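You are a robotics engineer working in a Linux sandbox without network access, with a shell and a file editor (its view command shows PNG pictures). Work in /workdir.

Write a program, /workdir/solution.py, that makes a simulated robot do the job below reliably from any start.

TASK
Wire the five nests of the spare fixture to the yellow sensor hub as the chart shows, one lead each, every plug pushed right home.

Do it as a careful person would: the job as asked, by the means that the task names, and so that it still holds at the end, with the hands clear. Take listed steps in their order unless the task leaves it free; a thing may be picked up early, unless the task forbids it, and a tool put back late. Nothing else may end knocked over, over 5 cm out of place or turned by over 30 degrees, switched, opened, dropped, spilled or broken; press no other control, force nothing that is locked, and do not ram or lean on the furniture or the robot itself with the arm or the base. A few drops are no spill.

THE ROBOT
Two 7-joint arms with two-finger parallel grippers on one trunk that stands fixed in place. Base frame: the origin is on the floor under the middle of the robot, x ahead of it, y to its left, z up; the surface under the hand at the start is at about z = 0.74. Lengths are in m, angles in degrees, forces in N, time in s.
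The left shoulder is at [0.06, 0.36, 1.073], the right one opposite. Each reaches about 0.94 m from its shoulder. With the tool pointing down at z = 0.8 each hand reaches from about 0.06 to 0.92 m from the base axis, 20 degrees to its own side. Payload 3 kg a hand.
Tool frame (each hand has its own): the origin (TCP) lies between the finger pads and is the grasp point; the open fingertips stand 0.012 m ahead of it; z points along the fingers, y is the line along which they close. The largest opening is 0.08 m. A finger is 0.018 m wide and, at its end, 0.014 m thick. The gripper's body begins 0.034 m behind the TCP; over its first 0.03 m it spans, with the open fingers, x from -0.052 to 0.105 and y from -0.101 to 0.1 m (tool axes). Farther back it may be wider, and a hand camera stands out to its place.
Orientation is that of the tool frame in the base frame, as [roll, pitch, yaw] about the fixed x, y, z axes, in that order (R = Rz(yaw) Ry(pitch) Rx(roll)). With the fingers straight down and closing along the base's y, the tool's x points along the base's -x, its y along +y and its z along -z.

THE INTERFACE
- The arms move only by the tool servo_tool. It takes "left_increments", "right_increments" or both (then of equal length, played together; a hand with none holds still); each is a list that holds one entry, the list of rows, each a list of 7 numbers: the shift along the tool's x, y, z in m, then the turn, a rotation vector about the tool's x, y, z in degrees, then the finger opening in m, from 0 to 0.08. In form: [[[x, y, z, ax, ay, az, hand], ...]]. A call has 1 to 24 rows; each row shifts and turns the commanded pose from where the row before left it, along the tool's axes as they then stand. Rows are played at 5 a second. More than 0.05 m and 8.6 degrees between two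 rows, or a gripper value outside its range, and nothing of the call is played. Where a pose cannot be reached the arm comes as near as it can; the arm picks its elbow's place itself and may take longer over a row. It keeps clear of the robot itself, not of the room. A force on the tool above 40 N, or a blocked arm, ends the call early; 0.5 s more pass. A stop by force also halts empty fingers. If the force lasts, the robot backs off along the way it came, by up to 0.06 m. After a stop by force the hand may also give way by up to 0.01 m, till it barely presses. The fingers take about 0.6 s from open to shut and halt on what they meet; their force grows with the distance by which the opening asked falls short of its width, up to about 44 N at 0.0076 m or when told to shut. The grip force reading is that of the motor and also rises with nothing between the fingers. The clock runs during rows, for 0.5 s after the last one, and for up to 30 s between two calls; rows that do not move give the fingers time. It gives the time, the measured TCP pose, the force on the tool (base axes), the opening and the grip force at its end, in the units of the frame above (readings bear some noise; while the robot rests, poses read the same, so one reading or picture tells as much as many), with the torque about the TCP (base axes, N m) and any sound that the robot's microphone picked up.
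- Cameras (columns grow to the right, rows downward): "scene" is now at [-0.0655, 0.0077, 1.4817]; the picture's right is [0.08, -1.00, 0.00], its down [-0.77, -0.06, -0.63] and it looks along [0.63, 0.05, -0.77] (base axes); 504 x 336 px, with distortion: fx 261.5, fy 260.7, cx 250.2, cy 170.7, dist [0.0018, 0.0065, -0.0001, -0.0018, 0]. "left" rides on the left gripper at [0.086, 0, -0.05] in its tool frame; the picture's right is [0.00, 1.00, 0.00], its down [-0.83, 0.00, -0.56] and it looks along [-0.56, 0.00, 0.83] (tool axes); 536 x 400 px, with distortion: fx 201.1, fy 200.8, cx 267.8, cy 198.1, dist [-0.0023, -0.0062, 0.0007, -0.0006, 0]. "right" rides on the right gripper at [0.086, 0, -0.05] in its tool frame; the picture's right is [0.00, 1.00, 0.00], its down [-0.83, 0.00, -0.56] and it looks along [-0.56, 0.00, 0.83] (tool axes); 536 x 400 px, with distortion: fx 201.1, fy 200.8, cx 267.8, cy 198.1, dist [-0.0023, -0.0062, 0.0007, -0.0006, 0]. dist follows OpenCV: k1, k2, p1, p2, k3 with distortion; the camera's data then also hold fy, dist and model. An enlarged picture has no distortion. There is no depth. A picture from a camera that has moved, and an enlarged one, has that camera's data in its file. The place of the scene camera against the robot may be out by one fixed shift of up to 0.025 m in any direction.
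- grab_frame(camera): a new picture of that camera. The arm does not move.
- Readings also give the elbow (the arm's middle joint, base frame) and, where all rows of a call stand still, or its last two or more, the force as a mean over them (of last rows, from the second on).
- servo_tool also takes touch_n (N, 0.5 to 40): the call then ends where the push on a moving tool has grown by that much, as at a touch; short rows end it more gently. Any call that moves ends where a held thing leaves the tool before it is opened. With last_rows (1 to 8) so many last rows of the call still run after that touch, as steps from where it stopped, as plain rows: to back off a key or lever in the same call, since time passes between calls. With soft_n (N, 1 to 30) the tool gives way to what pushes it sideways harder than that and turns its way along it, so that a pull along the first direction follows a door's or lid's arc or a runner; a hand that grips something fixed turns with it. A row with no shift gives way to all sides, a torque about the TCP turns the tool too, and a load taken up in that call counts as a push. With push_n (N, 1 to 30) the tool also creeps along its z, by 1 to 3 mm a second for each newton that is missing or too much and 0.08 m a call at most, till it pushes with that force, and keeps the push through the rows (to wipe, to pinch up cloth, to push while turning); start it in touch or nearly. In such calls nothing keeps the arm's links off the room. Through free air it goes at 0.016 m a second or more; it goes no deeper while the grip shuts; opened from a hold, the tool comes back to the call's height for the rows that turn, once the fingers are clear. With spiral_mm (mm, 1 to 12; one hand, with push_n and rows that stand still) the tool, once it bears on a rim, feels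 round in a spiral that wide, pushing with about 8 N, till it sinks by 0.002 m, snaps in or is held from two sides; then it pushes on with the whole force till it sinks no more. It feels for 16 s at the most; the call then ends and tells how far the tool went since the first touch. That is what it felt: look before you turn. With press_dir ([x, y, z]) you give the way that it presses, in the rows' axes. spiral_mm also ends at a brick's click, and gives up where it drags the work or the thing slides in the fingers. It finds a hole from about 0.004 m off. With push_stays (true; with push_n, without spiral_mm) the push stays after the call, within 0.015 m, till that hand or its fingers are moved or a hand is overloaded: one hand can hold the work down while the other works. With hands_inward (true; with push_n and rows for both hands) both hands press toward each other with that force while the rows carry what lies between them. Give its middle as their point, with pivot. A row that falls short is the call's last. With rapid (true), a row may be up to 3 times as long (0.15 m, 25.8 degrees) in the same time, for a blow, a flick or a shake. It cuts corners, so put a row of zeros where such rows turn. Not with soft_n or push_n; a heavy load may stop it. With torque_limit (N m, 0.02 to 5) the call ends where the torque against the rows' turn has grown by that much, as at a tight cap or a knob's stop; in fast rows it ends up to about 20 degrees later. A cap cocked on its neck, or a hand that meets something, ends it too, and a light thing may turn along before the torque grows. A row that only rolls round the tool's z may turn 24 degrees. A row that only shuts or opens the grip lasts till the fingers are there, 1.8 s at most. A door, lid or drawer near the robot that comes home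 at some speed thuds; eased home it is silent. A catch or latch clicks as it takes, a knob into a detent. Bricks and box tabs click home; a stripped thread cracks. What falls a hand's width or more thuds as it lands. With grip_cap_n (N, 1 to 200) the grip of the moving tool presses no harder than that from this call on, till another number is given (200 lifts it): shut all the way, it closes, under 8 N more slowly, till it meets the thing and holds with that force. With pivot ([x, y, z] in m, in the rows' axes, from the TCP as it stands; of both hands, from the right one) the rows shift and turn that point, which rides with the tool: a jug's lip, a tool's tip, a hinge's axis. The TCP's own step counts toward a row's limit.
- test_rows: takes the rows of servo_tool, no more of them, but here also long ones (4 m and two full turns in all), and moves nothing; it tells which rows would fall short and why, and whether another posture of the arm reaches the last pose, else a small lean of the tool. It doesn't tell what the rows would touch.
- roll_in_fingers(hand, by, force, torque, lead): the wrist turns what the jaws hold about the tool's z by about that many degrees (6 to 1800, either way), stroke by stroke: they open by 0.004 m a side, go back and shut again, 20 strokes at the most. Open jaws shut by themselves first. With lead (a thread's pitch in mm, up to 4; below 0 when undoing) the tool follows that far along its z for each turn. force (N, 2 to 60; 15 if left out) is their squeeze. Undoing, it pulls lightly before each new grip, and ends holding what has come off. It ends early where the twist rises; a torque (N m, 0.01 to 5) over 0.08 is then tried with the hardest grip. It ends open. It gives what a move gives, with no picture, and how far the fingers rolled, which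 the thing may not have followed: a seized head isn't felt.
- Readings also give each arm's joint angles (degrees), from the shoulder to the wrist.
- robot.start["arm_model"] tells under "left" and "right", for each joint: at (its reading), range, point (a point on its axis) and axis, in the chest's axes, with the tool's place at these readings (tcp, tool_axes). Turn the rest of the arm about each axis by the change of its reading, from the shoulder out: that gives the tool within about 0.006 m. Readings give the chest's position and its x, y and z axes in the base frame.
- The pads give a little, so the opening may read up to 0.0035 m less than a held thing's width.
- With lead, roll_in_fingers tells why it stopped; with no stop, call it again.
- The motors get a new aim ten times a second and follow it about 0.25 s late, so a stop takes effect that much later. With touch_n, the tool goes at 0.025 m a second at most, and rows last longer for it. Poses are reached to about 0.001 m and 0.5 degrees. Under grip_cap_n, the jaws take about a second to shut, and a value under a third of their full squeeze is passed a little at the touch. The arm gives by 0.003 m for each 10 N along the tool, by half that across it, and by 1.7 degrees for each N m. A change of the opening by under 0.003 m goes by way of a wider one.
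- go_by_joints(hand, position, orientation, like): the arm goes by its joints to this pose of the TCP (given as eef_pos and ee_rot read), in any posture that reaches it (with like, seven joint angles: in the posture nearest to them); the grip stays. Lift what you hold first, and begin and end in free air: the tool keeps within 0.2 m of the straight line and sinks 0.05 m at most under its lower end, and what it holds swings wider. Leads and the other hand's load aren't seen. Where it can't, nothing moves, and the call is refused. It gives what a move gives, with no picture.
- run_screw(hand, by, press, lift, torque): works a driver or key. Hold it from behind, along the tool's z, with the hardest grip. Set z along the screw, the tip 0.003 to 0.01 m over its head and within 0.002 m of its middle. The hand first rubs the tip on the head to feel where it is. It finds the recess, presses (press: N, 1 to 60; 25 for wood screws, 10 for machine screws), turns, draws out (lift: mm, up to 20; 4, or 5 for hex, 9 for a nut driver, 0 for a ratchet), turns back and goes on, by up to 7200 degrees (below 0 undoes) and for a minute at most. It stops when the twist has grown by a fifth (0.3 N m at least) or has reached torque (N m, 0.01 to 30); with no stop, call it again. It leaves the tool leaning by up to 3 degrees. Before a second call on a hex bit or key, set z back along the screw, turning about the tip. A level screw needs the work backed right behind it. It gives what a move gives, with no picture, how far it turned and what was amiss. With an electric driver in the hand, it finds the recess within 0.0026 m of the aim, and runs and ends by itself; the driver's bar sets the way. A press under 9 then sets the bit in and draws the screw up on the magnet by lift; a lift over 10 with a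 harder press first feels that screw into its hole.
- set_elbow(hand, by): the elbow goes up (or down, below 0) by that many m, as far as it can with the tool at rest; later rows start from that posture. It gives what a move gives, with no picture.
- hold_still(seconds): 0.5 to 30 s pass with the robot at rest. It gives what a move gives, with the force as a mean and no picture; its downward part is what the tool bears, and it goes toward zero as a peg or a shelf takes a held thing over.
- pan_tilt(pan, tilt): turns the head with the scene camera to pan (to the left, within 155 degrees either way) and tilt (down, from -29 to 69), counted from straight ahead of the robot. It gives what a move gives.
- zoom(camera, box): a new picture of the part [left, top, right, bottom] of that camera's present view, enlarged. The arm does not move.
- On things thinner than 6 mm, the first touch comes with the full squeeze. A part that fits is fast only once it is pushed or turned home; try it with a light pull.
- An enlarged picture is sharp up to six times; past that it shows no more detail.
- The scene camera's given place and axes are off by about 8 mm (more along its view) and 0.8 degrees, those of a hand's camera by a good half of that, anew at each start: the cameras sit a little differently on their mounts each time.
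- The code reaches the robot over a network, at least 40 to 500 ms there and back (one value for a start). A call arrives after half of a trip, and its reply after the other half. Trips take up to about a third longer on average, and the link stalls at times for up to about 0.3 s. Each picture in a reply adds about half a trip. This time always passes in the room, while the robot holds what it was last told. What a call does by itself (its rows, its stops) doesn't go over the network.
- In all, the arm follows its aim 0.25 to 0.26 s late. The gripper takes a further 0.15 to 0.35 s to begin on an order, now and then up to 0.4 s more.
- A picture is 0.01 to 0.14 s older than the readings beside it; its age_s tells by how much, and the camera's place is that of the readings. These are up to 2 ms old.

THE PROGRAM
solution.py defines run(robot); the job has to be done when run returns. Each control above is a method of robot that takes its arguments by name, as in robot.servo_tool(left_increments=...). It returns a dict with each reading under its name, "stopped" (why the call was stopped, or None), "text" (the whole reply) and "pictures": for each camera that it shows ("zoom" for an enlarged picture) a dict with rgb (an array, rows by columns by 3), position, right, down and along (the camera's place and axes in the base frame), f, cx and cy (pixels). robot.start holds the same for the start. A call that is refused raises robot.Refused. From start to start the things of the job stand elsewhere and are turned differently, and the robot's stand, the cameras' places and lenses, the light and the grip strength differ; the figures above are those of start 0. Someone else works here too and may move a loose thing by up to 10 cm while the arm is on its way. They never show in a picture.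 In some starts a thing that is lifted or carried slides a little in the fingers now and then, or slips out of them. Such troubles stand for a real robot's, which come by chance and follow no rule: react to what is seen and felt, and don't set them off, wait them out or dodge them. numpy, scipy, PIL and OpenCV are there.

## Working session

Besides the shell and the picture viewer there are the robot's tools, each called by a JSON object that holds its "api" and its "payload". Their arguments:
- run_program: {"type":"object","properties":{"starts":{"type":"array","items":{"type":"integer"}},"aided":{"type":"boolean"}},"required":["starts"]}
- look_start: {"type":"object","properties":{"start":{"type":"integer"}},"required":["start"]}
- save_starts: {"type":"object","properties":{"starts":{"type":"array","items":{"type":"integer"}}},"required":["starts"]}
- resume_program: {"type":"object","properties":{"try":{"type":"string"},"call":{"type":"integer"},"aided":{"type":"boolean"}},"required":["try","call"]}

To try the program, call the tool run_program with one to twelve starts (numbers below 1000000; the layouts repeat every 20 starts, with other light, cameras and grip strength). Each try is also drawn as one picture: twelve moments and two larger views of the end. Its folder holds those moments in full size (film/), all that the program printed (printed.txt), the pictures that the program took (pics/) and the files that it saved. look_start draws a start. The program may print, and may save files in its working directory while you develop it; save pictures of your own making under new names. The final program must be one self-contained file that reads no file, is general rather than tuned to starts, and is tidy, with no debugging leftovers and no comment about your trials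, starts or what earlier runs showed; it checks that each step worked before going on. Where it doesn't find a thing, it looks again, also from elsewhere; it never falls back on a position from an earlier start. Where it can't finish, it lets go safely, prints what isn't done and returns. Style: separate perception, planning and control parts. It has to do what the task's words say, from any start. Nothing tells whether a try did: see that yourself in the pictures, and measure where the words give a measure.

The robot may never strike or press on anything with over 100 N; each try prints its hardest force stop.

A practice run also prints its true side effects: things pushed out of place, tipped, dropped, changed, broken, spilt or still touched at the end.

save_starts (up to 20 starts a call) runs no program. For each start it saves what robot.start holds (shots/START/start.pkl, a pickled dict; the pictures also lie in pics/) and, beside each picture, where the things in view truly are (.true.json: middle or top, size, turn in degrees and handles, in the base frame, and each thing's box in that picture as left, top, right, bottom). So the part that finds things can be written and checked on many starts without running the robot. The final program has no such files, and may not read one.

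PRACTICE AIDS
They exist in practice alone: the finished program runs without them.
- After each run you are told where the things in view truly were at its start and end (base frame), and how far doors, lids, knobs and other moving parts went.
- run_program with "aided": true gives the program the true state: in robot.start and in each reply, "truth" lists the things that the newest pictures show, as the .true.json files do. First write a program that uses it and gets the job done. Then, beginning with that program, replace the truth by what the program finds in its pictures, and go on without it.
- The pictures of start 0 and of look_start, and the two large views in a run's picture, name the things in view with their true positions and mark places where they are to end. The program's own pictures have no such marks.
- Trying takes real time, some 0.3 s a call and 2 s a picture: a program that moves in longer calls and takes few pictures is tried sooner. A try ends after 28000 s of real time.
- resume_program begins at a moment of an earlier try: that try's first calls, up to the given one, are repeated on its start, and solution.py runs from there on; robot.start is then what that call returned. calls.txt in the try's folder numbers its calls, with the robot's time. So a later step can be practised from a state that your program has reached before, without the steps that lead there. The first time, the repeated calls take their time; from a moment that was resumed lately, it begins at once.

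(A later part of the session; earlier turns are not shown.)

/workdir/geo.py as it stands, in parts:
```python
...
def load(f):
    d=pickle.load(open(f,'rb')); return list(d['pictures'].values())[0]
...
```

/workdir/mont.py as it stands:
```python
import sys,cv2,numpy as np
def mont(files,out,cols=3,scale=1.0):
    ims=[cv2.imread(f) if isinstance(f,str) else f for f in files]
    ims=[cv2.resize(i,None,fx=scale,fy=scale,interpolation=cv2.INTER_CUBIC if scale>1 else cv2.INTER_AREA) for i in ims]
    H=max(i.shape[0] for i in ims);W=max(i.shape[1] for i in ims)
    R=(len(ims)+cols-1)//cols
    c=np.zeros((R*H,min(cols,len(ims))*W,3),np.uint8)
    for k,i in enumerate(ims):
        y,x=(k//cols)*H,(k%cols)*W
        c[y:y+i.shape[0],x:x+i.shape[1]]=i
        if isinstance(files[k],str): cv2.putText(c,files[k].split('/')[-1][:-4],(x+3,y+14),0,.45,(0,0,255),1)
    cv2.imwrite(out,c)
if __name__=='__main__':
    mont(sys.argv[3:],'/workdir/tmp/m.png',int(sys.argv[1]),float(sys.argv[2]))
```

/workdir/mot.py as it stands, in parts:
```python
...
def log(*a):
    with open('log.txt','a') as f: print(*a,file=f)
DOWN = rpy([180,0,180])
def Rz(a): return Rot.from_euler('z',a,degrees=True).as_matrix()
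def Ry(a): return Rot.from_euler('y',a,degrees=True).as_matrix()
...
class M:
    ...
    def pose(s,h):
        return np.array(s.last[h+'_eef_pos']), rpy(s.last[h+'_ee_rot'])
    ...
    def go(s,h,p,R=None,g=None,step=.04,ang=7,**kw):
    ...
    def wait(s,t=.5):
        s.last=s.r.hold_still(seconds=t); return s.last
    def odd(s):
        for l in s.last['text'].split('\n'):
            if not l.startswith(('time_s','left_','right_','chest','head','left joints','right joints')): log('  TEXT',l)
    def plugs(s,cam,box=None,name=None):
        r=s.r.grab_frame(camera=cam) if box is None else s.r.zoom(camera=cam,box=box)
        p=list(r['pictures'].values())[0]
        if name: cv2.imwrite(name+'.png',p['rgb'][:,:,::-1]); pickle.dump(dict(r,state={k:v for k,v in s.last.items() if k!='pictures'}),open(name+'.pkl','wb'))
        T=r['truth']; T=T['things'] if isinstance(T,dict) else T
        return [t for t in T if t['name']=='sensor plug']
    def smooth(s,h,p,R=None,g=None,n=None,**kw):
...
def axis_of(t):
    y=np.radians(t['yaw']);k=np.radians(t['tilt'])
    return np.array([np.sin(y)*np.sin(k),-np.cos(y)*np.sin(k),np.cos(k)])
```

View /workdir/tmp/m.png

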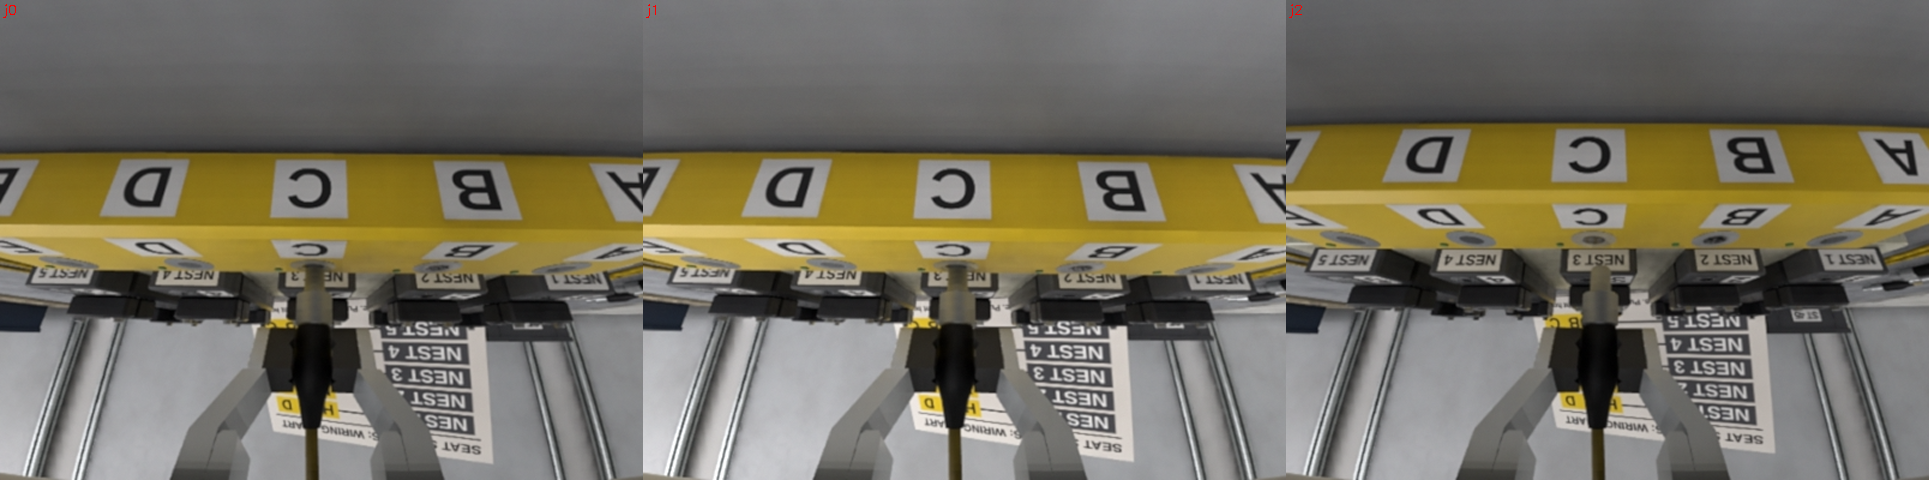

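View /workdir/runs/012_start0/film.png

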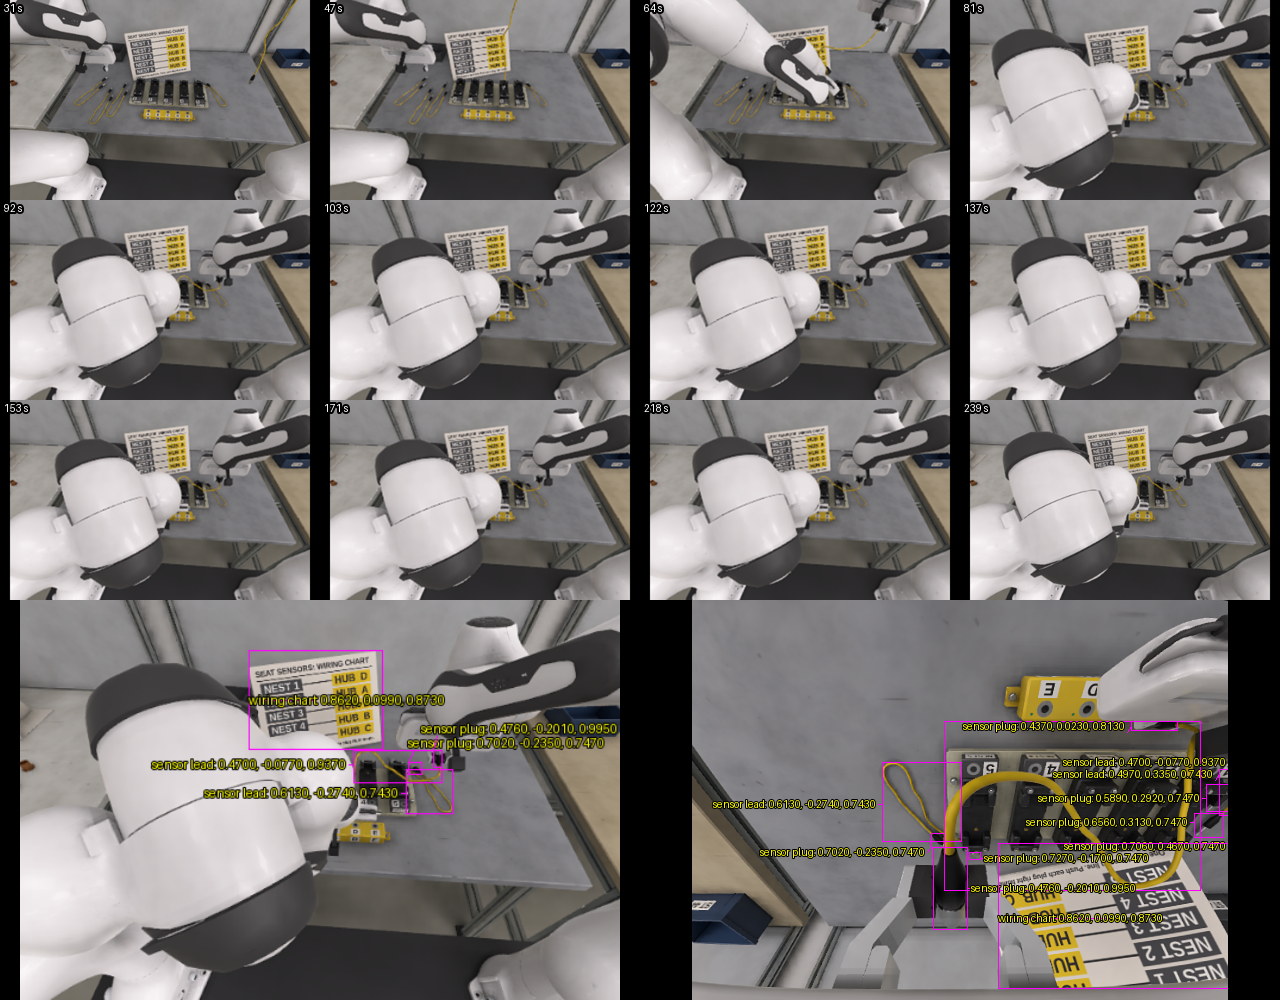

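```bash
cd /workdir; tail -5 runs/011_start0/calls.txt | cut -c1-200; echo; cut -c1-170 runs/008_start0/log.txt | tail -60
```

```text
50 67.1 s servo_tool
51 72.5 s servo_tool
52 72.6 s grab_frame
53 72.7 s grab_frame
54 72.9 s zoom

right go [ 0.45 -0.2   0.93] err [ 0.0016 -0.0015 -0.0012] 0.52 F [0.5, -0.4, -1.5] gap 0.0134 43.7 stop None t 37.5 []
right go [ 0.45 -0.2   0.93] err [ 0.0007  0.0006 -0.0003] 0.44 F [-0.9, 0.0, -0.1] gap 0.0134 43.9 stop None t 40.6 []
right go [ 0.45 -0.2   0.93] err [-0.0004 -0.0008  0.0001] 0.3 F [-0.4, -0.3, 0.2] gap 0.0134 44.5 stop None t 43.9 []
right go [ 0.4339 -0.0881  0.8442] err [-0.0018 -0.0008  0.0013] 0.38 F [-0.3, 0.4, -0.2] gap 0.0133 43.6 stop None t 48.3 []
right go [ 0.4339 -0.0881  0.8442] err [ 0.0003 -0.0002 -0.0006] 0.44 F [0.0, 0.0, 0.2] gap 0.0133 43.6 stop None t 49.1 []
HELD e0 {'centre': [0.443, -0.088, 0.838], 'size': [0.015, 0.015, 0.056], 'yaw': 88.0, 'tilt': 1, 'foot_top_z': [0.81, 0.866]} in tool [-0.9  0.2 10.4]
right go [ 0.4254 -0.0881  0.811 ] err [ 0.0009  0.0014 -0.0016] 0.22 F [-0.1, -0.5, -1.2] gap 0.0133 43.9 stop None t 51.3 []
right go [ 0.4254 -0.0881  0.811 ] err [-0.0001  0.0011 -0.0001] 0.51 F [-1.3, -0.9, -0.1] gap 0.0133 43.3 stop None t 52.1 []
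HELD e1 {'centre': [0.434, -0.087, 0.805], 'size': [0.015, 0.015, 0.056], 'yaw': 89.0, 'tilt': 1, 'foot_top_z': [0.777, 0.833]} in tool [-0.9 -0.2 10.4]
right go [ 0.4254 -0.0881  0.81  ] err [ 0.0002 -0.0009 -0.0001] 0.14 F [0.3, 0.1, -0.7] gap 0.0133 44.3 stop None t 54.1 []
0 [ 0.4256 -0.089   0.8098] [-0.2, 0.6, -0.6] [0.02, 0.03, -0.01] []
right go [ 0.4254 -0.0881  0.809 ] err [-0.0009  0.0004 -0.0003] 0.14 F [-0.3, -0.7, -0.1] gap 0.0133 43.7 stop None t 56.0 []
1 [ 0.4245 -0.0878  0.8088] [-0.2, 0.1, 0.8] [0.0, -0.04, -0.01] []
right go [ 0.4254 -0.0881  0.808 ] err [ 0.0004 -0.001   0.0006] 0.14 F [0.4, -0.9, -0.1] gap 0.0133 44.1 stop None t 57.9 []
2 [ 0.4257 -0.089   0.8086] [0.6, 0.3, 0.3] [-0.01, -0.02, -0.01] []
HELD e4 {'centre': [0.434, -0.089, 0.803], 'size': [0.015, 0.015, 0.056], 'yaw': 89.0, 'tilt': 0, 'foot_top_z': [0.775, 0.831]} in tool [-0.7 -0.  10. ]
right go [ 0.4254 -0.0881  0.807 ] err [-0.0001  0.0005 -0.0004] 0.53 F [-1.5, -0.6, 0.3] gap 0.0133 43.6 stop None t 60.0 []
3 [ 0.4254 -0.0878  0.8068] [-0.2, 0.8, 0.4] [0.0, -0.02, -0.01] []
right go [ 0.4254 -0.0881  0.806 ] err [-0.0001  0.0002  0.0007] 0.14 F [0.5, -0.1, 0.0] gap 0.0133 44.0 stop None t 61.9 []
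4 [ 0.4254 -0.0879  0.8068] [0.2, 0.1, 0.7] [-0.01, 0.01, 0.0] []
right go [ 0.4254 -0.0881  0.805 ] err [-0.0006  0.0003  0.    ] 0.24 F [-0.1, -0.1, 1.9] gap 0.0133 43.6 stop None t 63.8 []
5 [ 0.4247 -0.0878  0.8049] [1.6, 1.0, 2.2] [0.02, -0.06, 0.0] []
HELD e7 {'centre': [0.433, -0.088, 0.799], 'size': [0.015, 0.015, 0.056], 'yaw': 88.0, 'tilt': 1, 'foot_top_z': [0.771, 0.828]} in tool [-0.5 -0.2 10.2]
right go [ 0.4254 -0.0881  0.804 ] err [-0.0008  0.0001  0.0002] 0.38 F [0.6, 1.7, 2.6] gap 0.0133 44.1 stop None t 65.8 []
6 [ 0.4247 -0.088   0.8042] [1.0, 1.8, 2.4] [0.09, -0.06, 0.02] []
right go [ 0.4254 -0.0881  0.803 ] err [-0.0005  0.0004  0.0006] 0.19 F [-5.1, 1.8, 3.6] gap 0.0133 44.0 stop None t 67.7 []
7 [ 0.4249 -0.0877  0.8036] [-3.9, 1.1, 3.7] [0.06, 0.12, 0.0] []
right go [ 0.4254 -0.0881  0.802 ] err [-0.0005  0.0002 -0.0002] 0.3 F [-4.5, 3.7, 4.7] gap 0.0133 43.8 stop None t 69.6 []
8 [ 0.4249 -0.088   0.8018] [-4.9, 4.5, 4.6] [0.14, 0.07, 0.03] []
HELD e10 {'centre': [0.433, -0.088, 0.796], 'size': [0.015, 0.015, 0.056], 'yaw': 89.0, 'tilt': 1, 'foot_top_z': [0.768, 0.824]} in tool [-0.4 -0.  10. ]
right go [ 0.4254 -0.0881  0.801 ] err [-0.0006  0.0003  0.    ] 0.34 F [-3.6, 4.6, 5.2] gap 0.0133 44.1 stop None t 71.6 []
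9 [ 0.4249 -0.0878  0.801 ] [-4.1, 4.7, 7.1] [0.15, 0.1, 0.04] []
right go [ 0.4254 -0.0881  0.8   ] err [0.0003 0.0003 0.0006] 0.36 F [-6.3, 4.9, 6.2] gap 0.0133 44.0 stop None t 73.5 []
10 [ 0.426  -0.0881  0.8005] [-4.0, 4.6, 6.8] [0.14, 0.06, 0.06] []
right go [ 0.4254 -0.0881  0.799 ] err [0.0003 0.     0.0007] 0.44 F [-2.6, 6.2, 10.0] gap 0.0134 44.2 stop None t 75.4 []
11 [ 0.4257 -0.0881  0.7997] [-1.6, 6.1, 10.7] [0.19, -0.08, 0.05] []
HELD e13 {'centre': [0.434, -0.088, 0.794], 'size': [0.015, 0.015, 0.056], 'yaw': 88.0, 'tilt': 2, 'foot_top_z': [0.766, 0.823]} in tool [-0.5  0.1 10.1]
right go [ 0.4254 -0.0881  0.798 ] err [ 0.0004  0.     -0.0005] 0.22 F [-2.0, 6.1, 8.3] gap 0.0134 43.9 stop None t 77.4 []
12 [ 0.4259 -0.0881  0.7973] [-0.9, 7.1, 10.0] [0.17, -0.04, 0.08] []
right go [ 0.4254 -0.0881  0.797 ] err [0.0004 0.     0.0002] 0.22 F [2.4, 6.5, 7.9] gap 0.0134 43.7 stop None t 79.4 []
13 [ 0.4258 -0.0879  0.7972] [1.5, 7.5, 6.6] [0.21, -0.12, 0.04] []
right go [ 0.4254 -0.0881  0.796 ] err [ 0.0005 -0.0001  0.0005] 0.38 F [2.3, 10.2, 9.4] gap 0.0134 44.3 stop None t 81.3 []
14 [ 0.4259 -0.0882  0.7964] [2.1, 8.6, 9.2] [0.23, -0.17, 0.06] []
HELD e16 {'centre': [0.434, -0.088, 0.791], 'size': [0.015, 0.015, 0.056], 'yaw': 88.0, 'tilt': 3, 'foot_top_z': [0.763, 0.82]} in tool [-0.8  0.1  9.7]
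right go [ 0.4254 -0.0881  0.795 ] err [-0.0003  0.0003  0.0004] 0.39 F [4.6, 7.5, 8.6] gap 0.0134 44.1 stop None t 83.4 []
15 [ 0.425  -0.0878  0.7954] [3.9, 7.9, 8.9] [0.16, -0.17, 0.07] []
right go [ 0.4254 -0.0881  0.794 ] err [-0.0002  0.0002  0.0014] 0.24 F [-2.4, 6.5, 12.3] gap 0.0134 44.3 stop None t 85.2 []
16 [ 0.4252 -0.0879  0.7954] [-0.5, 6.1, 12.8] [0.18, -0.15, 0.07] []
right go [ 0.4254 -0.0881  0.793 ] err [-0.0005  0.0001  0.0022] 0.62 F [1.9, 7.8, 16.0] gap 0.0134 43.8 stop None t 87.2 []
17 [ 0.4248 -0.088   0.7952] [1.6, 6.7, 16.5] [0.19, -0.26, 0.07] []
HELD e19 {'centre': [0.433, -0.088, 0.79], 'size': [0.015, 0.015, 0.056], 'yaw': 87.0, 'tilt': 1, 'foot_top_z': [0.762, 0.818]} in tool [-0.9  0.   9.7]
right go [ 0.4248 -0.088   0.7952] err [ 0.0013 -0.0017 -0.0056] 0.78 F [0.5, 0.2, -0.2] gap 0.0305 0.1 stop None t 90.3 []
right go [ 0.3867 -0.0897  0.8204] err [0.0003 0.002  0.0001] 0.52 F [0.5, -0.3, -0.4] gap 0.0305 0.0 stop None t 91.8 []
HELD e31 {'centre': [0.433, -0.088, 0.79], 'size': [0.015, 0.015, 0.056], 'yaw': 87.0, 'tilt': 1, 'foot_top_z': [0.762, 0.818]} in tool [-4.8 -0.2 55. ]
right go [ 0.35 -0.3   0.95] err [ 0.0056  0.0253 -0.0189] 7.81 F [-0.6, 0.0, 0.1] gap 0.0305 0.1 stop None t 94.8 []
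```

```bash
cd /workdir; python - <<'E'
import pickle,numpy as np
d=pickle.load(open('shots/0/start.pkl','rb'))
for h in('left','right'):
    a=d['arm_model'][h]
    print(h,{k:v for k,v in a.items() if k!='joints'} if isinstance(a,dict) else a)
    for j in a['joints']: print(j)
E
cat > body.py <<'E'
def inhand(m,h,name=None,n=1,jig=True):
    C=[];A=[]
    p0,R0=m.cmd[h]
    for k in range(n):
        if k: m.go(h,p0+np.random.uniform(-.001,.001,3),R0); m.wait()
        p,R=m.pose(h)
        t=min(m.plugs(h,name=name),key=lambda t:np.linalg.norm(t['centre']-p))
        a=R.T@axis_of(t); a*=np.sign(a[2]); C.append(R.T@(t['centre']-p)); A.append(a)
    c=np.mean(C,0);a=np.mean(A,0);a/=np.linalg.norm(a)
    log('INHAND',h,name,(1000*c).round(1),'theta',np.degrees(np.arctan2(a[0],a[2])).round(1),'side',np.degrees(np.arcsin(a[1])).round(1),'abs',t['centre'],t['tilt'],t['yaw'])
    return c,a
def raw(m,h,rows,**kw):
    m.last=m.r.servo_tool(**{h+'_increments':[rows]},**kw); m.odd()
    log('raw',{k:v for k,v in kw.items() if k!='press_dir'},m.pose(h)[0],m.last[h+'_wrist_force'],m.last['time_s']); m.cmd[h]=m.pose(h)
def upright(a,R):
    v=R@a; ax=np.cross(v,[0,0,-1]); return Rot.from_rotvec(ax/np.linalg.norm(ax)*np.arcsin(np.linalg.norm(ax))).as_matrix()@R
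def run(robot):
    m=M(robot); m.gap['right']=0; m.gap['left']=0; h='left'
    S=np.array([0.4336,0.0200,0.7742])
    c,a=inhand(m,h)
    m.plugs(h,[228,200,308,380],name='z0'); m.plugs(h,[222,205,312,272],name='z1'); m.plugs(h,[222,255,312,322],name='z2'); m.plugs(h,[222,305,312,372],name='z3')
    m.smooth('right',[0.47,-0.2,1.0],DOWN)
    inhand(m,h)
    Y=Rz(-25)
    m.smooth(h,[0.43,0.04,0.9],Y@Ry(-34.5)@DOWN)
    inhand(m,h)
    for k,(dx,dy) in enumerate([(0,0),(2,0),(-2,0),(0,2),(-2,-2)]):
        m.smooth(h,[0.43,0.03,0.88],Y@Ry(-10)@DOWN)
        c,a=inhand(m,h,n=4)
        m.plugs(h,[228,200,308,380],name=f'y{k}')
        R=upright(a,Y@Ry(-34.5)@DOWN); tip=c+.028*a
        q=S-R@tip
        dn=[float(x) for x in R.T@[0,0,-1]]
        m.smooth(h,q+[dx*.001,dy*.001,.004],R); m.wait()
        log('START',dx,dy,((m.pose(h)[0]-q)*1000).round(1))
        m.plugs(h,[228,180,308,380],name=f'x{k}')
        raw(m,h,[[0]*7]*8,push_n=20,spiral_mm=4,press_dir=dn)
        log('END',((m.pose(h)[0]-q)*1000).round(1))
        inhand(m,h)
        m.plugs(h,[228,180,308,380],name=f'w{k}')
        p,R=m.pose(h)
        for j in range(1,9):
            m.go(h,p+[0,0,.002*j],R); m.wait()
            log('PULL',j,((m.pose(h)[0]-q)*1000).round(1),m.last['left_wrist_force'])
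        m.go(h,p+[0,0,.03],R)
E
cat mot.py body.py > solution.py
```

```text
left {'at': [3.51, -21.66, 3.52, 148.77, 1.63, 52.88, 5.83], 'range': [[-164.0, 164.0], [-99.0, 99.0], [-164.0, 164.0], [6.0, 174.0], [-164.0, 164.0], [-33.0, 179.0], [-209.0, 119.0]], 'point': [[0.06, 0.36, 0.0], [0.06, 0.36, 0.0], [-0.0564, 0.3671, 0.2937], [0.0197, 0.3574, 0.3241], [0.3735, 0.3191, 0.158], [0.3735, 0.3191, 0.158], [0.4611, 0.3102, 0.051]], 'axis': [[0.0, 0.0, -1.0], [0.0613, 0.9981, 0.0], [0.3684, -0.0226, -0.9294], [0.1181, 0.9927, 0.0227], [-0.7932, 0.0806, 0.6036], [0.1011, 0.9949, 0.0], [0.0001, 0.0, 1.0]], 'slides': [False, False, False, False, False, False, False], 'tcp': [0.461, 0.3102, -0.049], 'tool_axes': [[-1.0, -0.0004, 0.0001], [-0.0004, 1.0, 0.0], [-0.0001, 0.0, -1.0]]}Traceback (most recent call last):
  File "<stdin>", line 6, in <module>
KeyError: 'joints'
```

{"api": "resume_program", "payload": {"try": "011_start0", "call": 54, "aided": true}}

```text
start 0: the program ran to its end; ended at 247 s after 184 calls; force stops 0; side effects: sw lead a is still touched; sw lead b is still touched; sw lead is still touched; picture: runs/013_start0/film.png
truly, at the start (base frame, m): sensor lead middle [0.559, 0.531, 0.743]; sensor plug middle [0.706, 0.467, 0.747], turned -119.0 degrees; sensor plug middle [0.636, 0.464, 0.747], turned -119.0 degrees; sensor lead middle [0.446, 0.417, 0.743]; sensor plug middle [0.604, 0.398, 0.747], turned -102.0 degrees; sensor plug middle [0.538, 0.376, 0.747], turned -102.0 degrees; sensor lead middle [0.497, 0.335, 0.743]; sensor plug middle [0.656, 0.313, 0.747], turned -103.0 degrees; sensor plug middle [0.589, 0.292, 0.747], turned -103.0 degrees; sensor lead middle [0.613, -0.274, 0.743]; sensor plug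 middle [0.727, -0.17, 0.747], turned -52.0 degrees; sensor plug middle [0.702, -0.235, 0.747], turned -52.0 degrees; sensor lead middle [0.488, -0.316, 0.743]; sensor plug middle [0.626, -0.396, 0.747], turned -126.0 degrees; sensor plug middle [0.556, -0.391, 0.747], turned -126.0 degrees
truly, at the end (base frame, m): sensor lead middle [0.559, 0.531, 0.743]; sensor plug middle [0.706, 0.467, 0.747], turned -119.0 degrees; sensor plug middle [0.636, 0.464, 0.747], turned -119.0 degrees; sensor lead middle [0.446, 0.417, 0.743]; sensor plug middle [0.604, 0.398, 0.747], turned -102.0 degrees; sensor plug middle [0.538, 0.376, 0.747], turned -102.0 degrees; sensor lead middle [0.497, 0.335, 0.743]; sensor plug middle [0.656, 0.313, 0.747], turned -103.0 degrees; sensor plug middle [0.589, 0.292, 0.747], turned -103.0 degrees; sensor lead middle [0.613, -0.274, 0.743]; sensor plug middle [0.727, -0.17, 0.747], turned -52.0 degrees; sensor plug middle [0.702, -0.235, 0.747], turned -52.0 degrees; sensor lead middle [0.403, -0.066, 0.961]; sensor plug middle [0.476, -0.201, 0.995], turned -90.0 degrees; sensor plug middle [0.432, 0.019, 0.821], turned 78.0 degrees; wiring chart middle [0.862, 0.099, 0.873], turned -71.0 degrees
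```

```bash
cd /workdir; grep -v "^left go\|^left sm" runs/013_start0/log.txt | cut -c1-190; grep "^left sm" runs/013_start0/log.txt | cut -c1-200 | head -4
```

```text
INHAND left None [ 2.5  0.4 12. ] theta 36.9 side -1.1 abs [0.503, 0.079, 1.138] 5 104.0
right sm [ 0.47 -0.2   1.  ] err [ 0.0002 -0.001  -0.0008] 0.32 F [-0.4, -0.9, 0.1] gap 0.0133 J [23.0, -12.9, -1.8, 144.4, -0.6, 48.5, 21.4] t 77.4
INHAND left None [ 2.5  0.4 12.1] theta 36.9 side -1.1 abs [0.503, 0.079, 1.138] 5 104.0
INHAND left None [ 2.3 -0.3 11. ] theta 42.2 side -2.2 abs [0.436, 0.039, 0.89] 8 79.0
INHAND left None [ 2.1 -0.  11.8] theta 26.5 side -4.1 abs [0.431, 0.031, 0.867] 17 79.0
START 0 0 [-0.3  0.9  4.6]
  TEXT the left tool went since the first touch: [-0.0013, -0.0018, -0.0112]
  TEXT heard: snap
  TEXT stopped in row 8 (left hand): it sank and bears again, or is held from two sides; the commanded pose is now the measured one
raw {'push_n': 20, 'spiral_mm': 4} [0.4288 0.0195 0.8021] [-0.3, 0.2, 0.2] 97.3
END [ -1.4  -1.2 -11.6]
INHAND left None [ 2.7  0.1 12.2] theta 30.7 side -4.9 abs [0.432, 0.019, 0.79] 4 79.0
PULL 1 [ -1.4  -1.2 -11.6] [-1.9, 1.1, -7.7]
PULL 2 [ -1.4  -1.4 -10.8] [1.2, 1.7, -10.7]
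PULL 3 [-1.3 -1.6 -9.2] [-1.4, 0.7, -11.1]
PULL 4 [-1.3 -1.9 -3.4] [-2.9, 2.0, -1.0]
PULL 5 [-1.5 -1.9 -2.9] [2.5, -0.3, 2.0]
PULL 6 [-1.7 -1.4 -2. ] [1.7, -1.3, -0.7]
PULL 7 [-1.6 -1.9  1.2] [-0.9, 0.1, 0.5]
PULL 8 [-1.3 -2.7  3. ] [-0.1, 0.4, -0.6]
INHAND left None [ 2.  -0.1 11.6] theta 26.6 side -4.0 abs [0.43, 0.03, 0.868] 17 79.0
START 2 0 [ 2.4 -1.2  3.2]
  TEXT the left tool went since the first touch: [-0.0035, 0.0, -0.0116]
  TEXT heard: snap
  TEXT stopped in row 8 (left hand): it sank and bears again, or is held from two sides; the commanded pose is now the measured one
raw {'push_n': 20, 'spiral_mm': 4} [0.429  0.0196 0.8017] [-0.4, 1.6, 0.3] 131.8
END [ -1.2  -1.2 -11.7]
INHAND left None [ 2.7  0.  11.8] theta 30.8 side -4.5 abs [0.432, 0.019, 0.79] 4 79.0
PULL 1 [ -1.   -1.2 -11.7] [-2.3, -0.5, -6.3]
PULL 2 [ -1.2  -1.3 -10.3] [-2.5, 0.9, -10.1]
PULL 3 [-1.  -1.5 -8.2] [-4.9, 0.4, -10.1]
  TEXT heard: pop
PULL 4 [-1.1 -1.5 -2.8] [-3.9, 1.4, -1.2]
PULL 5 [-1.3 -1.5 -1.6] [-0.1, -0.5, 0.6]
PULL 6 [-1.1 -1.5 -0. ] [0.2, 1.4, 0.0]
PULL 7 [-1.3 -0.7  2.3] [0.6, -0.3, -1.0]
PULL 8 [-1.1 -1.6  4.4] [0.5, 0.3, -0.5]
INHAND left None [ 2.2  0.  11.8] theta 26.8 side -4.1 abs [0.429, 0.03, 0.867] 17 79.0
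START -2 0 [-2.5  0.8  5.4]
  TEXT the left tool went since the first touch: [0.0009, -0.0019, -0.0113]
  TEXT heard: snap
  TEXT stopped in row 8 (left hand): it sank and bears again, or is held from two sides; the commanded pose is now the measured one
raw {'push_n': 20, 'spiral_mm': 4} [0.4286 0.0195 0.8017] [1.1, -0.6, -0.6] 165.6
END [ -1.6  -1.2 -12. ]
INHAND left None [ 2.4  0.2 11.9] theta 31.1 side -4.8 abs [0.432, 0.019, 0.79] 4 79.0
PULL 1 [ -1.5  -1.2 -12. ] [-1.6, 0.7, -7.7]
PULL 2 [ -1.5  -1.3 -11.6] [-2.4, 1.9, -10.6]
PULL 3 [-1.5 -1.2 -8.7] [0.1, 0.6, -9.0]
PULL 4 [-1.6 -1.8 -4.7] [0.1, 2.6, -3.4]
  TEXT heard: pop
PULL 5 [-1.7 -1.7 -2.5] [0.6, 1.2, 1.4]
PULL 6 [-1.5 -1.6 -0.4] [-0.8, 0.0, -0.4]
PULL 7 [-1.5 -1.8  2.4] [-0.8, -0.5, -0.7]
PULL 8 [-1.6 -0.9  5. ] [-0.1, -0.4, 0.1]
INHAND left None [ 2.  -0.1 12.1] theta 26.8 side -3.9 abs [0.43, 0.029, 0.869] 17 78.0
START 0 2 [0.4 1.2 4.1]
  TEXT the left tool went since the first touch: [-0.0016, -0.0023, -0.0113]
  TEXT heard: snap
  TEXT stopped in row 8 (left hand): it sank and bears again, or is held from two sides; the commanded pose is now the measured one
raw {'push_n': 20, 'spiral_mm': 4} [0.4286 0.02   0.8015] [0.0, -0.9, 1.4] 198.4
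END [ -1.4  -1.  -12.4]
INHAND left None [ 2.1 -0.2 11.8] theta 31.0 side -4.6 abs [0.432, 0.019, 0.79] 4 79.0
PULL 1 [ -1.3  -1.  -12.3] [-1.4, -0.2, -7.2]
PULL 2 [ -1.3  -1.3 -11.4] [-2.1, 1.6, -9.7]
PULL 3 [-1.3 -1.4 -9. ] [-2.2, 1.0, -9.3]
PULL 4 [-1.5 -1.5 -4. ] [-3.0, 1.8, -0.8]
  TEXT heard: pop
PULL 5 [-1.5 -1.2 -1.7] [2.3, -1.2, 1.2]
PULL 6 [-0.7 -1.3 -0.7] [-0.7, -0.1, -0.3]
PULL 7 [-0.8 -1.1  1.2] [-0.1, 0.1, -0.2]
PULL 8 [-1.5 -1.8  3.8] [0.3, -0.3, -1.5]
INHAND left None [ 1.7  0.2 11.6] theta 26.7 side -3.8 abs [0.43, 0.03, 0.869] 17 78.0
START -2 -2 [-2.9 -3.4  4.9]
  TEXT the left tool went since the first touch: [0.0006, 0.0011, -0.0108]
  TEXT heard: snap
  TEXT stopped in row 8 (left hand): it sank and bears again, or is held from two sides; the commanded pose is now the measured one
raw {'push_n': 20, 'spiral_mm': 4} [0.4283 0.0196 0.8016] [-1.1, 0.9, -0.4] 229.1
END [ -1.6  -1.2 -11.7]
INHAND left None [ 2.2  0.1 12. ] theta 32.3 side -5.6 abs [0.432, 0.019, 0.79] 5 78.0
PULL 1 [ -1.4  -1.2 -11.6] [-2.5, -0.2, -5.2]
PULL 2 [ -1.4  -1.4 -10.3] [-1.8, 1.0, -10.4]
PULL 3 [-1.7 -1.5 -8.6] [-2.5, 1.7, -10.0]
  TEXT heard: pop
PULL 4 [-1.8 -1.8 -1.6] [-3.6, 2.3, 0.8]
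PULL 5 [-2.2 -1.4 -1.5] [2.3, -0.4, 1.3]
PULL 6 [-2.3 -1.3  0.4] [-0.2, 0.5, -0.6]
PULL 7 [-1.2 -1.5  2.3] [1.2, -0.3, -0.1]
PULL 8 [-1.3 -1.5  4.3] [0.3, 0.1, -0.1]
left sm [0.43 0.04 0.9 ] err [0.0022 0.0011 0.0004] 0.28 F [0.3, 0.8, -0.7] gap 0.014 J [8.2, 7.4, 25.0, 141.8, -110.6, 7.8, 115.5] t 80.4
left sm [0.43 0.03 0.88] err [ 0.0029  0.0021 -0.0003] 0.33 F [-0.4, -0.1, 0.0] gap 0.014 J [-5.7, 12.3, 43.9, 143.1, -31.1, 20.9, 40.5] t 82.4
left sm [0.4302 0.0207 0.8177] err [-0.0004  0.0009  0.0003] 0.41 F [-1.2, -0.4, 0.2] gap 0.014 J [19.6, 21.5, 16.8, 136.1, -100.5, 13.7, 105.2] t 90.4
left sm [0.43 0.03 0.88] err [ 0.     -0.0026 -0.0024] 0.16 F [0.3, -0.4, -0.7] gap 0.014 J [-1.1, 12.0, 40.0, 143.1, -29.6, 20.1, 39.9] t 116.6
```

```bash
cd /workdir; python - <<'E'
import cv2
for n in 'z0 z1 y0 x0 w0'.split(): print(n,cv2.imread(f'runs/013_start0/{n}.png').shape)
E
python mont.py 7 1.3 runs/013_start0/{z0,y0,y1,x0,w0,x1,w1}.png; cp tmp/m.png tmp/m1.png; python mont.py 3 1 runs/013_start0/z{1,2,3}.png
```

```text
z0 (396, 536, 3)
z1 (396, 536, 3)
y0 (396, 536, 3)
x0 (396, 536, 3)
w0 (396, 536, 3)
```

View /workdir/tmp/m1.png

```text
read_image /workdir/tmp/m1.png failed: ret.returncode=1, ret.stderr=b'convert: the picture is 4879x515 pixels; each side may be at most 4096\n'
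```

View /workdir/tmp/m.png

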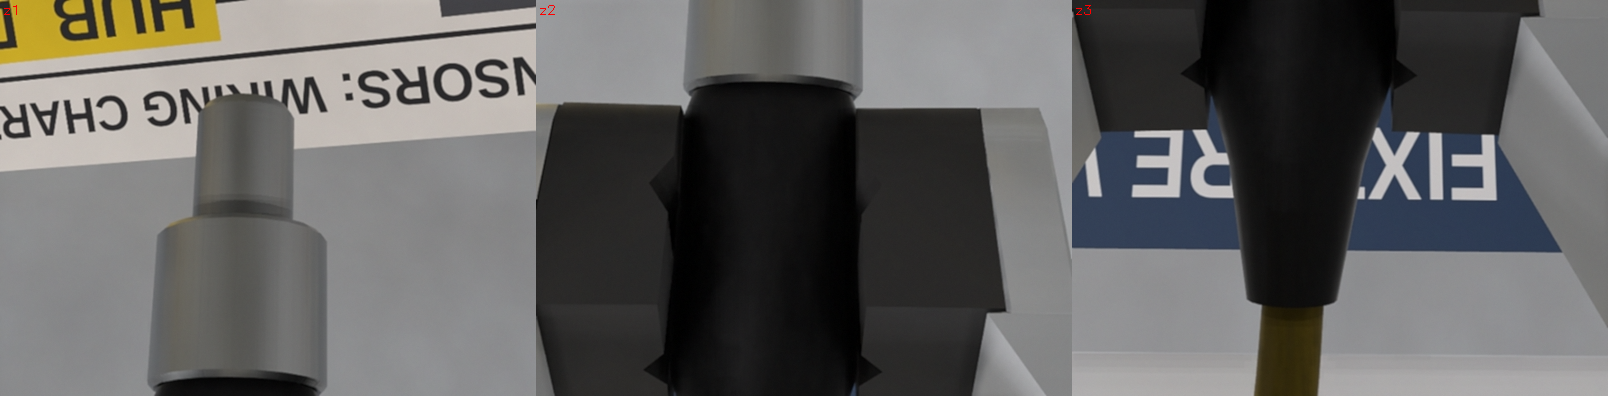

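```bash
cd /workdir; python mont.py 3 1 runs/013_start0/{z0,y0,y1,x0,w0,w1}.png
```

```text
(no output)
```

View /workdir/tmp/m.png

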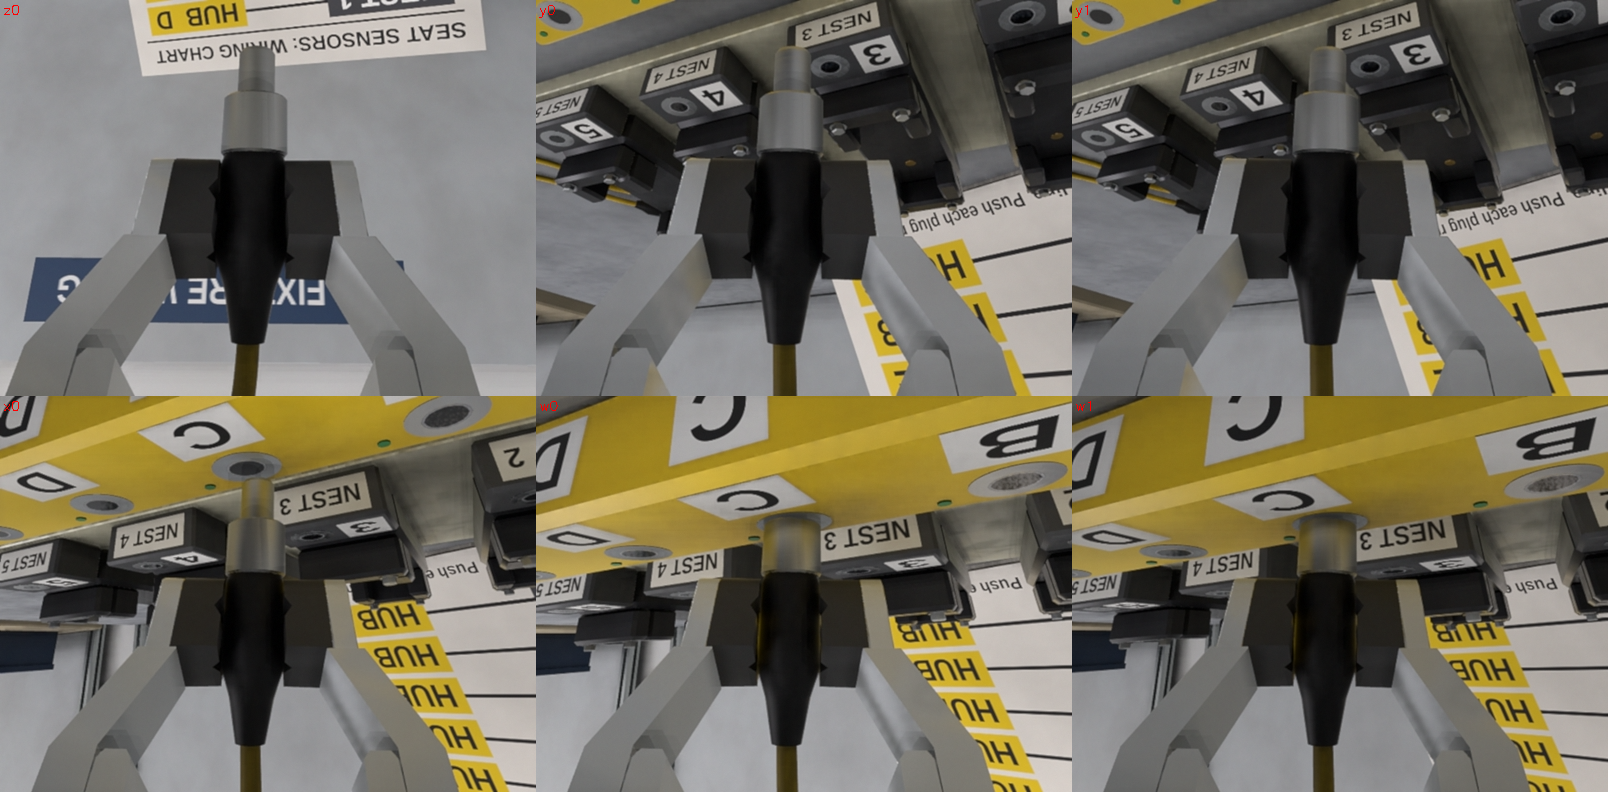

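```bash
cd /workdir; python - <<'E'
import pickle,numpy as np
for n in ['runs/013_start0/z0','runs/013_start0/z1','runs/011_start0/i5']:
    d=pickle.load(open(n+'.pkl','rb'))
    p=list(d['pictures'].values())[0]
    print({k:(v if k!='rgb' else v.shape) for k,v in p.items()}, [k for k in d if k not in('pictures',)])
print(d['truth'] if not isinstance(d['truth'],list) else d['truth'][:2])
print(d['text'])
print(d['state']['text'])
E
ls runs/013_start0/pics | head; cat runs/013_start0/pics/$(ls runs/013_start0/pics | grep json | tail -1)
```

```text
{'position': array([0.3991, 0.0785, 1.1466]), 'right': array([-1.e-03,  1.e+00, -5.e-04]), 'down': array([4.022e-01, 9.000e-04, 9.155e-01]), 'along': array([ 9.155e-01,  7.000e-04, -4.022e-01]), 'f': 439.1, 'cx': 267.2, 'cy': -4.2, 'age_s': 0.044, 'rgb': (396, 536, 3)} ['stopped', 'text', '2.18 times; it has an f, cx and cy of its own', 'truth', 'state']
{'position': array([0.3991, 0.0785, 1.1466]), 'right': array([-9.e-04,  1.e+00, -5.e-04]), 'down': array([4.021e-01, 8.000e-04, 9.155e-01]), 'along': array([ 9.155e-01,  7.000e-04, -4.021e-01]), 'f': 1185.5, 'cx': 272.6, 'cy': -40.5, 'age_s': 0.027, 'rgb': (396, 536, 3)} ['stopped', 'text', '5.90 times; it has an f, cx and cy of its own', 'truth', 'state']
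{'position': array([0.3996, 0.0784, 1.1469]), 'right': array([-0.0029,  1.    , -0.0017]), 'down': array([0.4045, 0.0027, 0.9146]), 'along': array([ 0.9146,  0.002 , -0.4045]), 'f': 201.1, 'cx': 267.8, 'cy': 198.1, 'fy': 200.8, 'dist': array([-0.0023, -0.0062,  0.0007, -0.0006,  0.    ]), 'model': 'radial', 'age_s': 0.036, 'rgb': (400, 536, 3)} ['stopped', 'text', 'taken', 'truth', 'state']
[{'name': 'sensor lead', 'centre': [0.559, 0.531, 0.743], 'corners': [[0.47, 0.563, 0.742], [0.681, 0.48, 0.747], [0.681, 0.48, 0.747], [0.482, 0.586, 0.742]], 'top_z': 0.747}, {'name': 'sensor plug', 'centre': [0.706, 0.467, 0.747], 'size': [0.015, 0.015, 0.056], 'yaw': -119.0, 'tilt': 90, 'foot_top_z': [0.74, 0.755]}]
taken
time_s: 72.5
left_eef_pos: [0.4991, 0.0787, 1.1497]
left_ee_rot: [-179.8, 31.9, -179.8]
left_wrist_force: [-1.2, -0.9, -0.2]
left_ft_torque: [0.02, -0.02, 0.01]
left_finger_gap: 0.0139
left_finger_force: 43.3
left_joint angles: [24.7, -19.5, 10.7, 136.3, -23.4, 38.5, 51.0]
left_elbow: [0.0301, 0.3578, 1.3989]
right_eef_pos: [0.4995, -0.219, 1.1013]
right_ee_rot: [180.0, 29.9, -120.1]
right_wrist_force: [0.6, -0.3, -0.6]
right_ft_torque: [-0.01, -0.01, 0.01]
right_finger_gap: 0.0134
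right_finger_force: 44.5
right_joint angles: [41.8, -29.0, -27.8, 148.0, 12.8, 37.2, -54.2]
right_elbow: [0.0201, -0.4447, 1.3879]
right joints allow a turn about the tool's z of: [190.0, -210.0]
chest position: [-0.0, -0.0, 1.073]
chest axes: [[1.0, 0.0, 0.0], [0.0, 1.0, 0.0], [0.0, 0.0, 1.0]]
head pan, tilt: [4.5, 50.7]
068_zoom.json
068_zoom.png
069_left.json
069_left.png
070_zoom.json
070_zoom.png
071_zoom.json
071_zoom.png
072_zoom.json
072_zoom.png
{"position": [0.338, 0.0615, 0.8066], "right": [0.4238, 0.9023, 0.0785], "down": [0.4003, -0.2643, 0.8774], "along": [0.8125, -0.3404, -0.4732], "f": 395.4, "cx": 267.3, "cy": 35.6, "age_s": 0.053}
```

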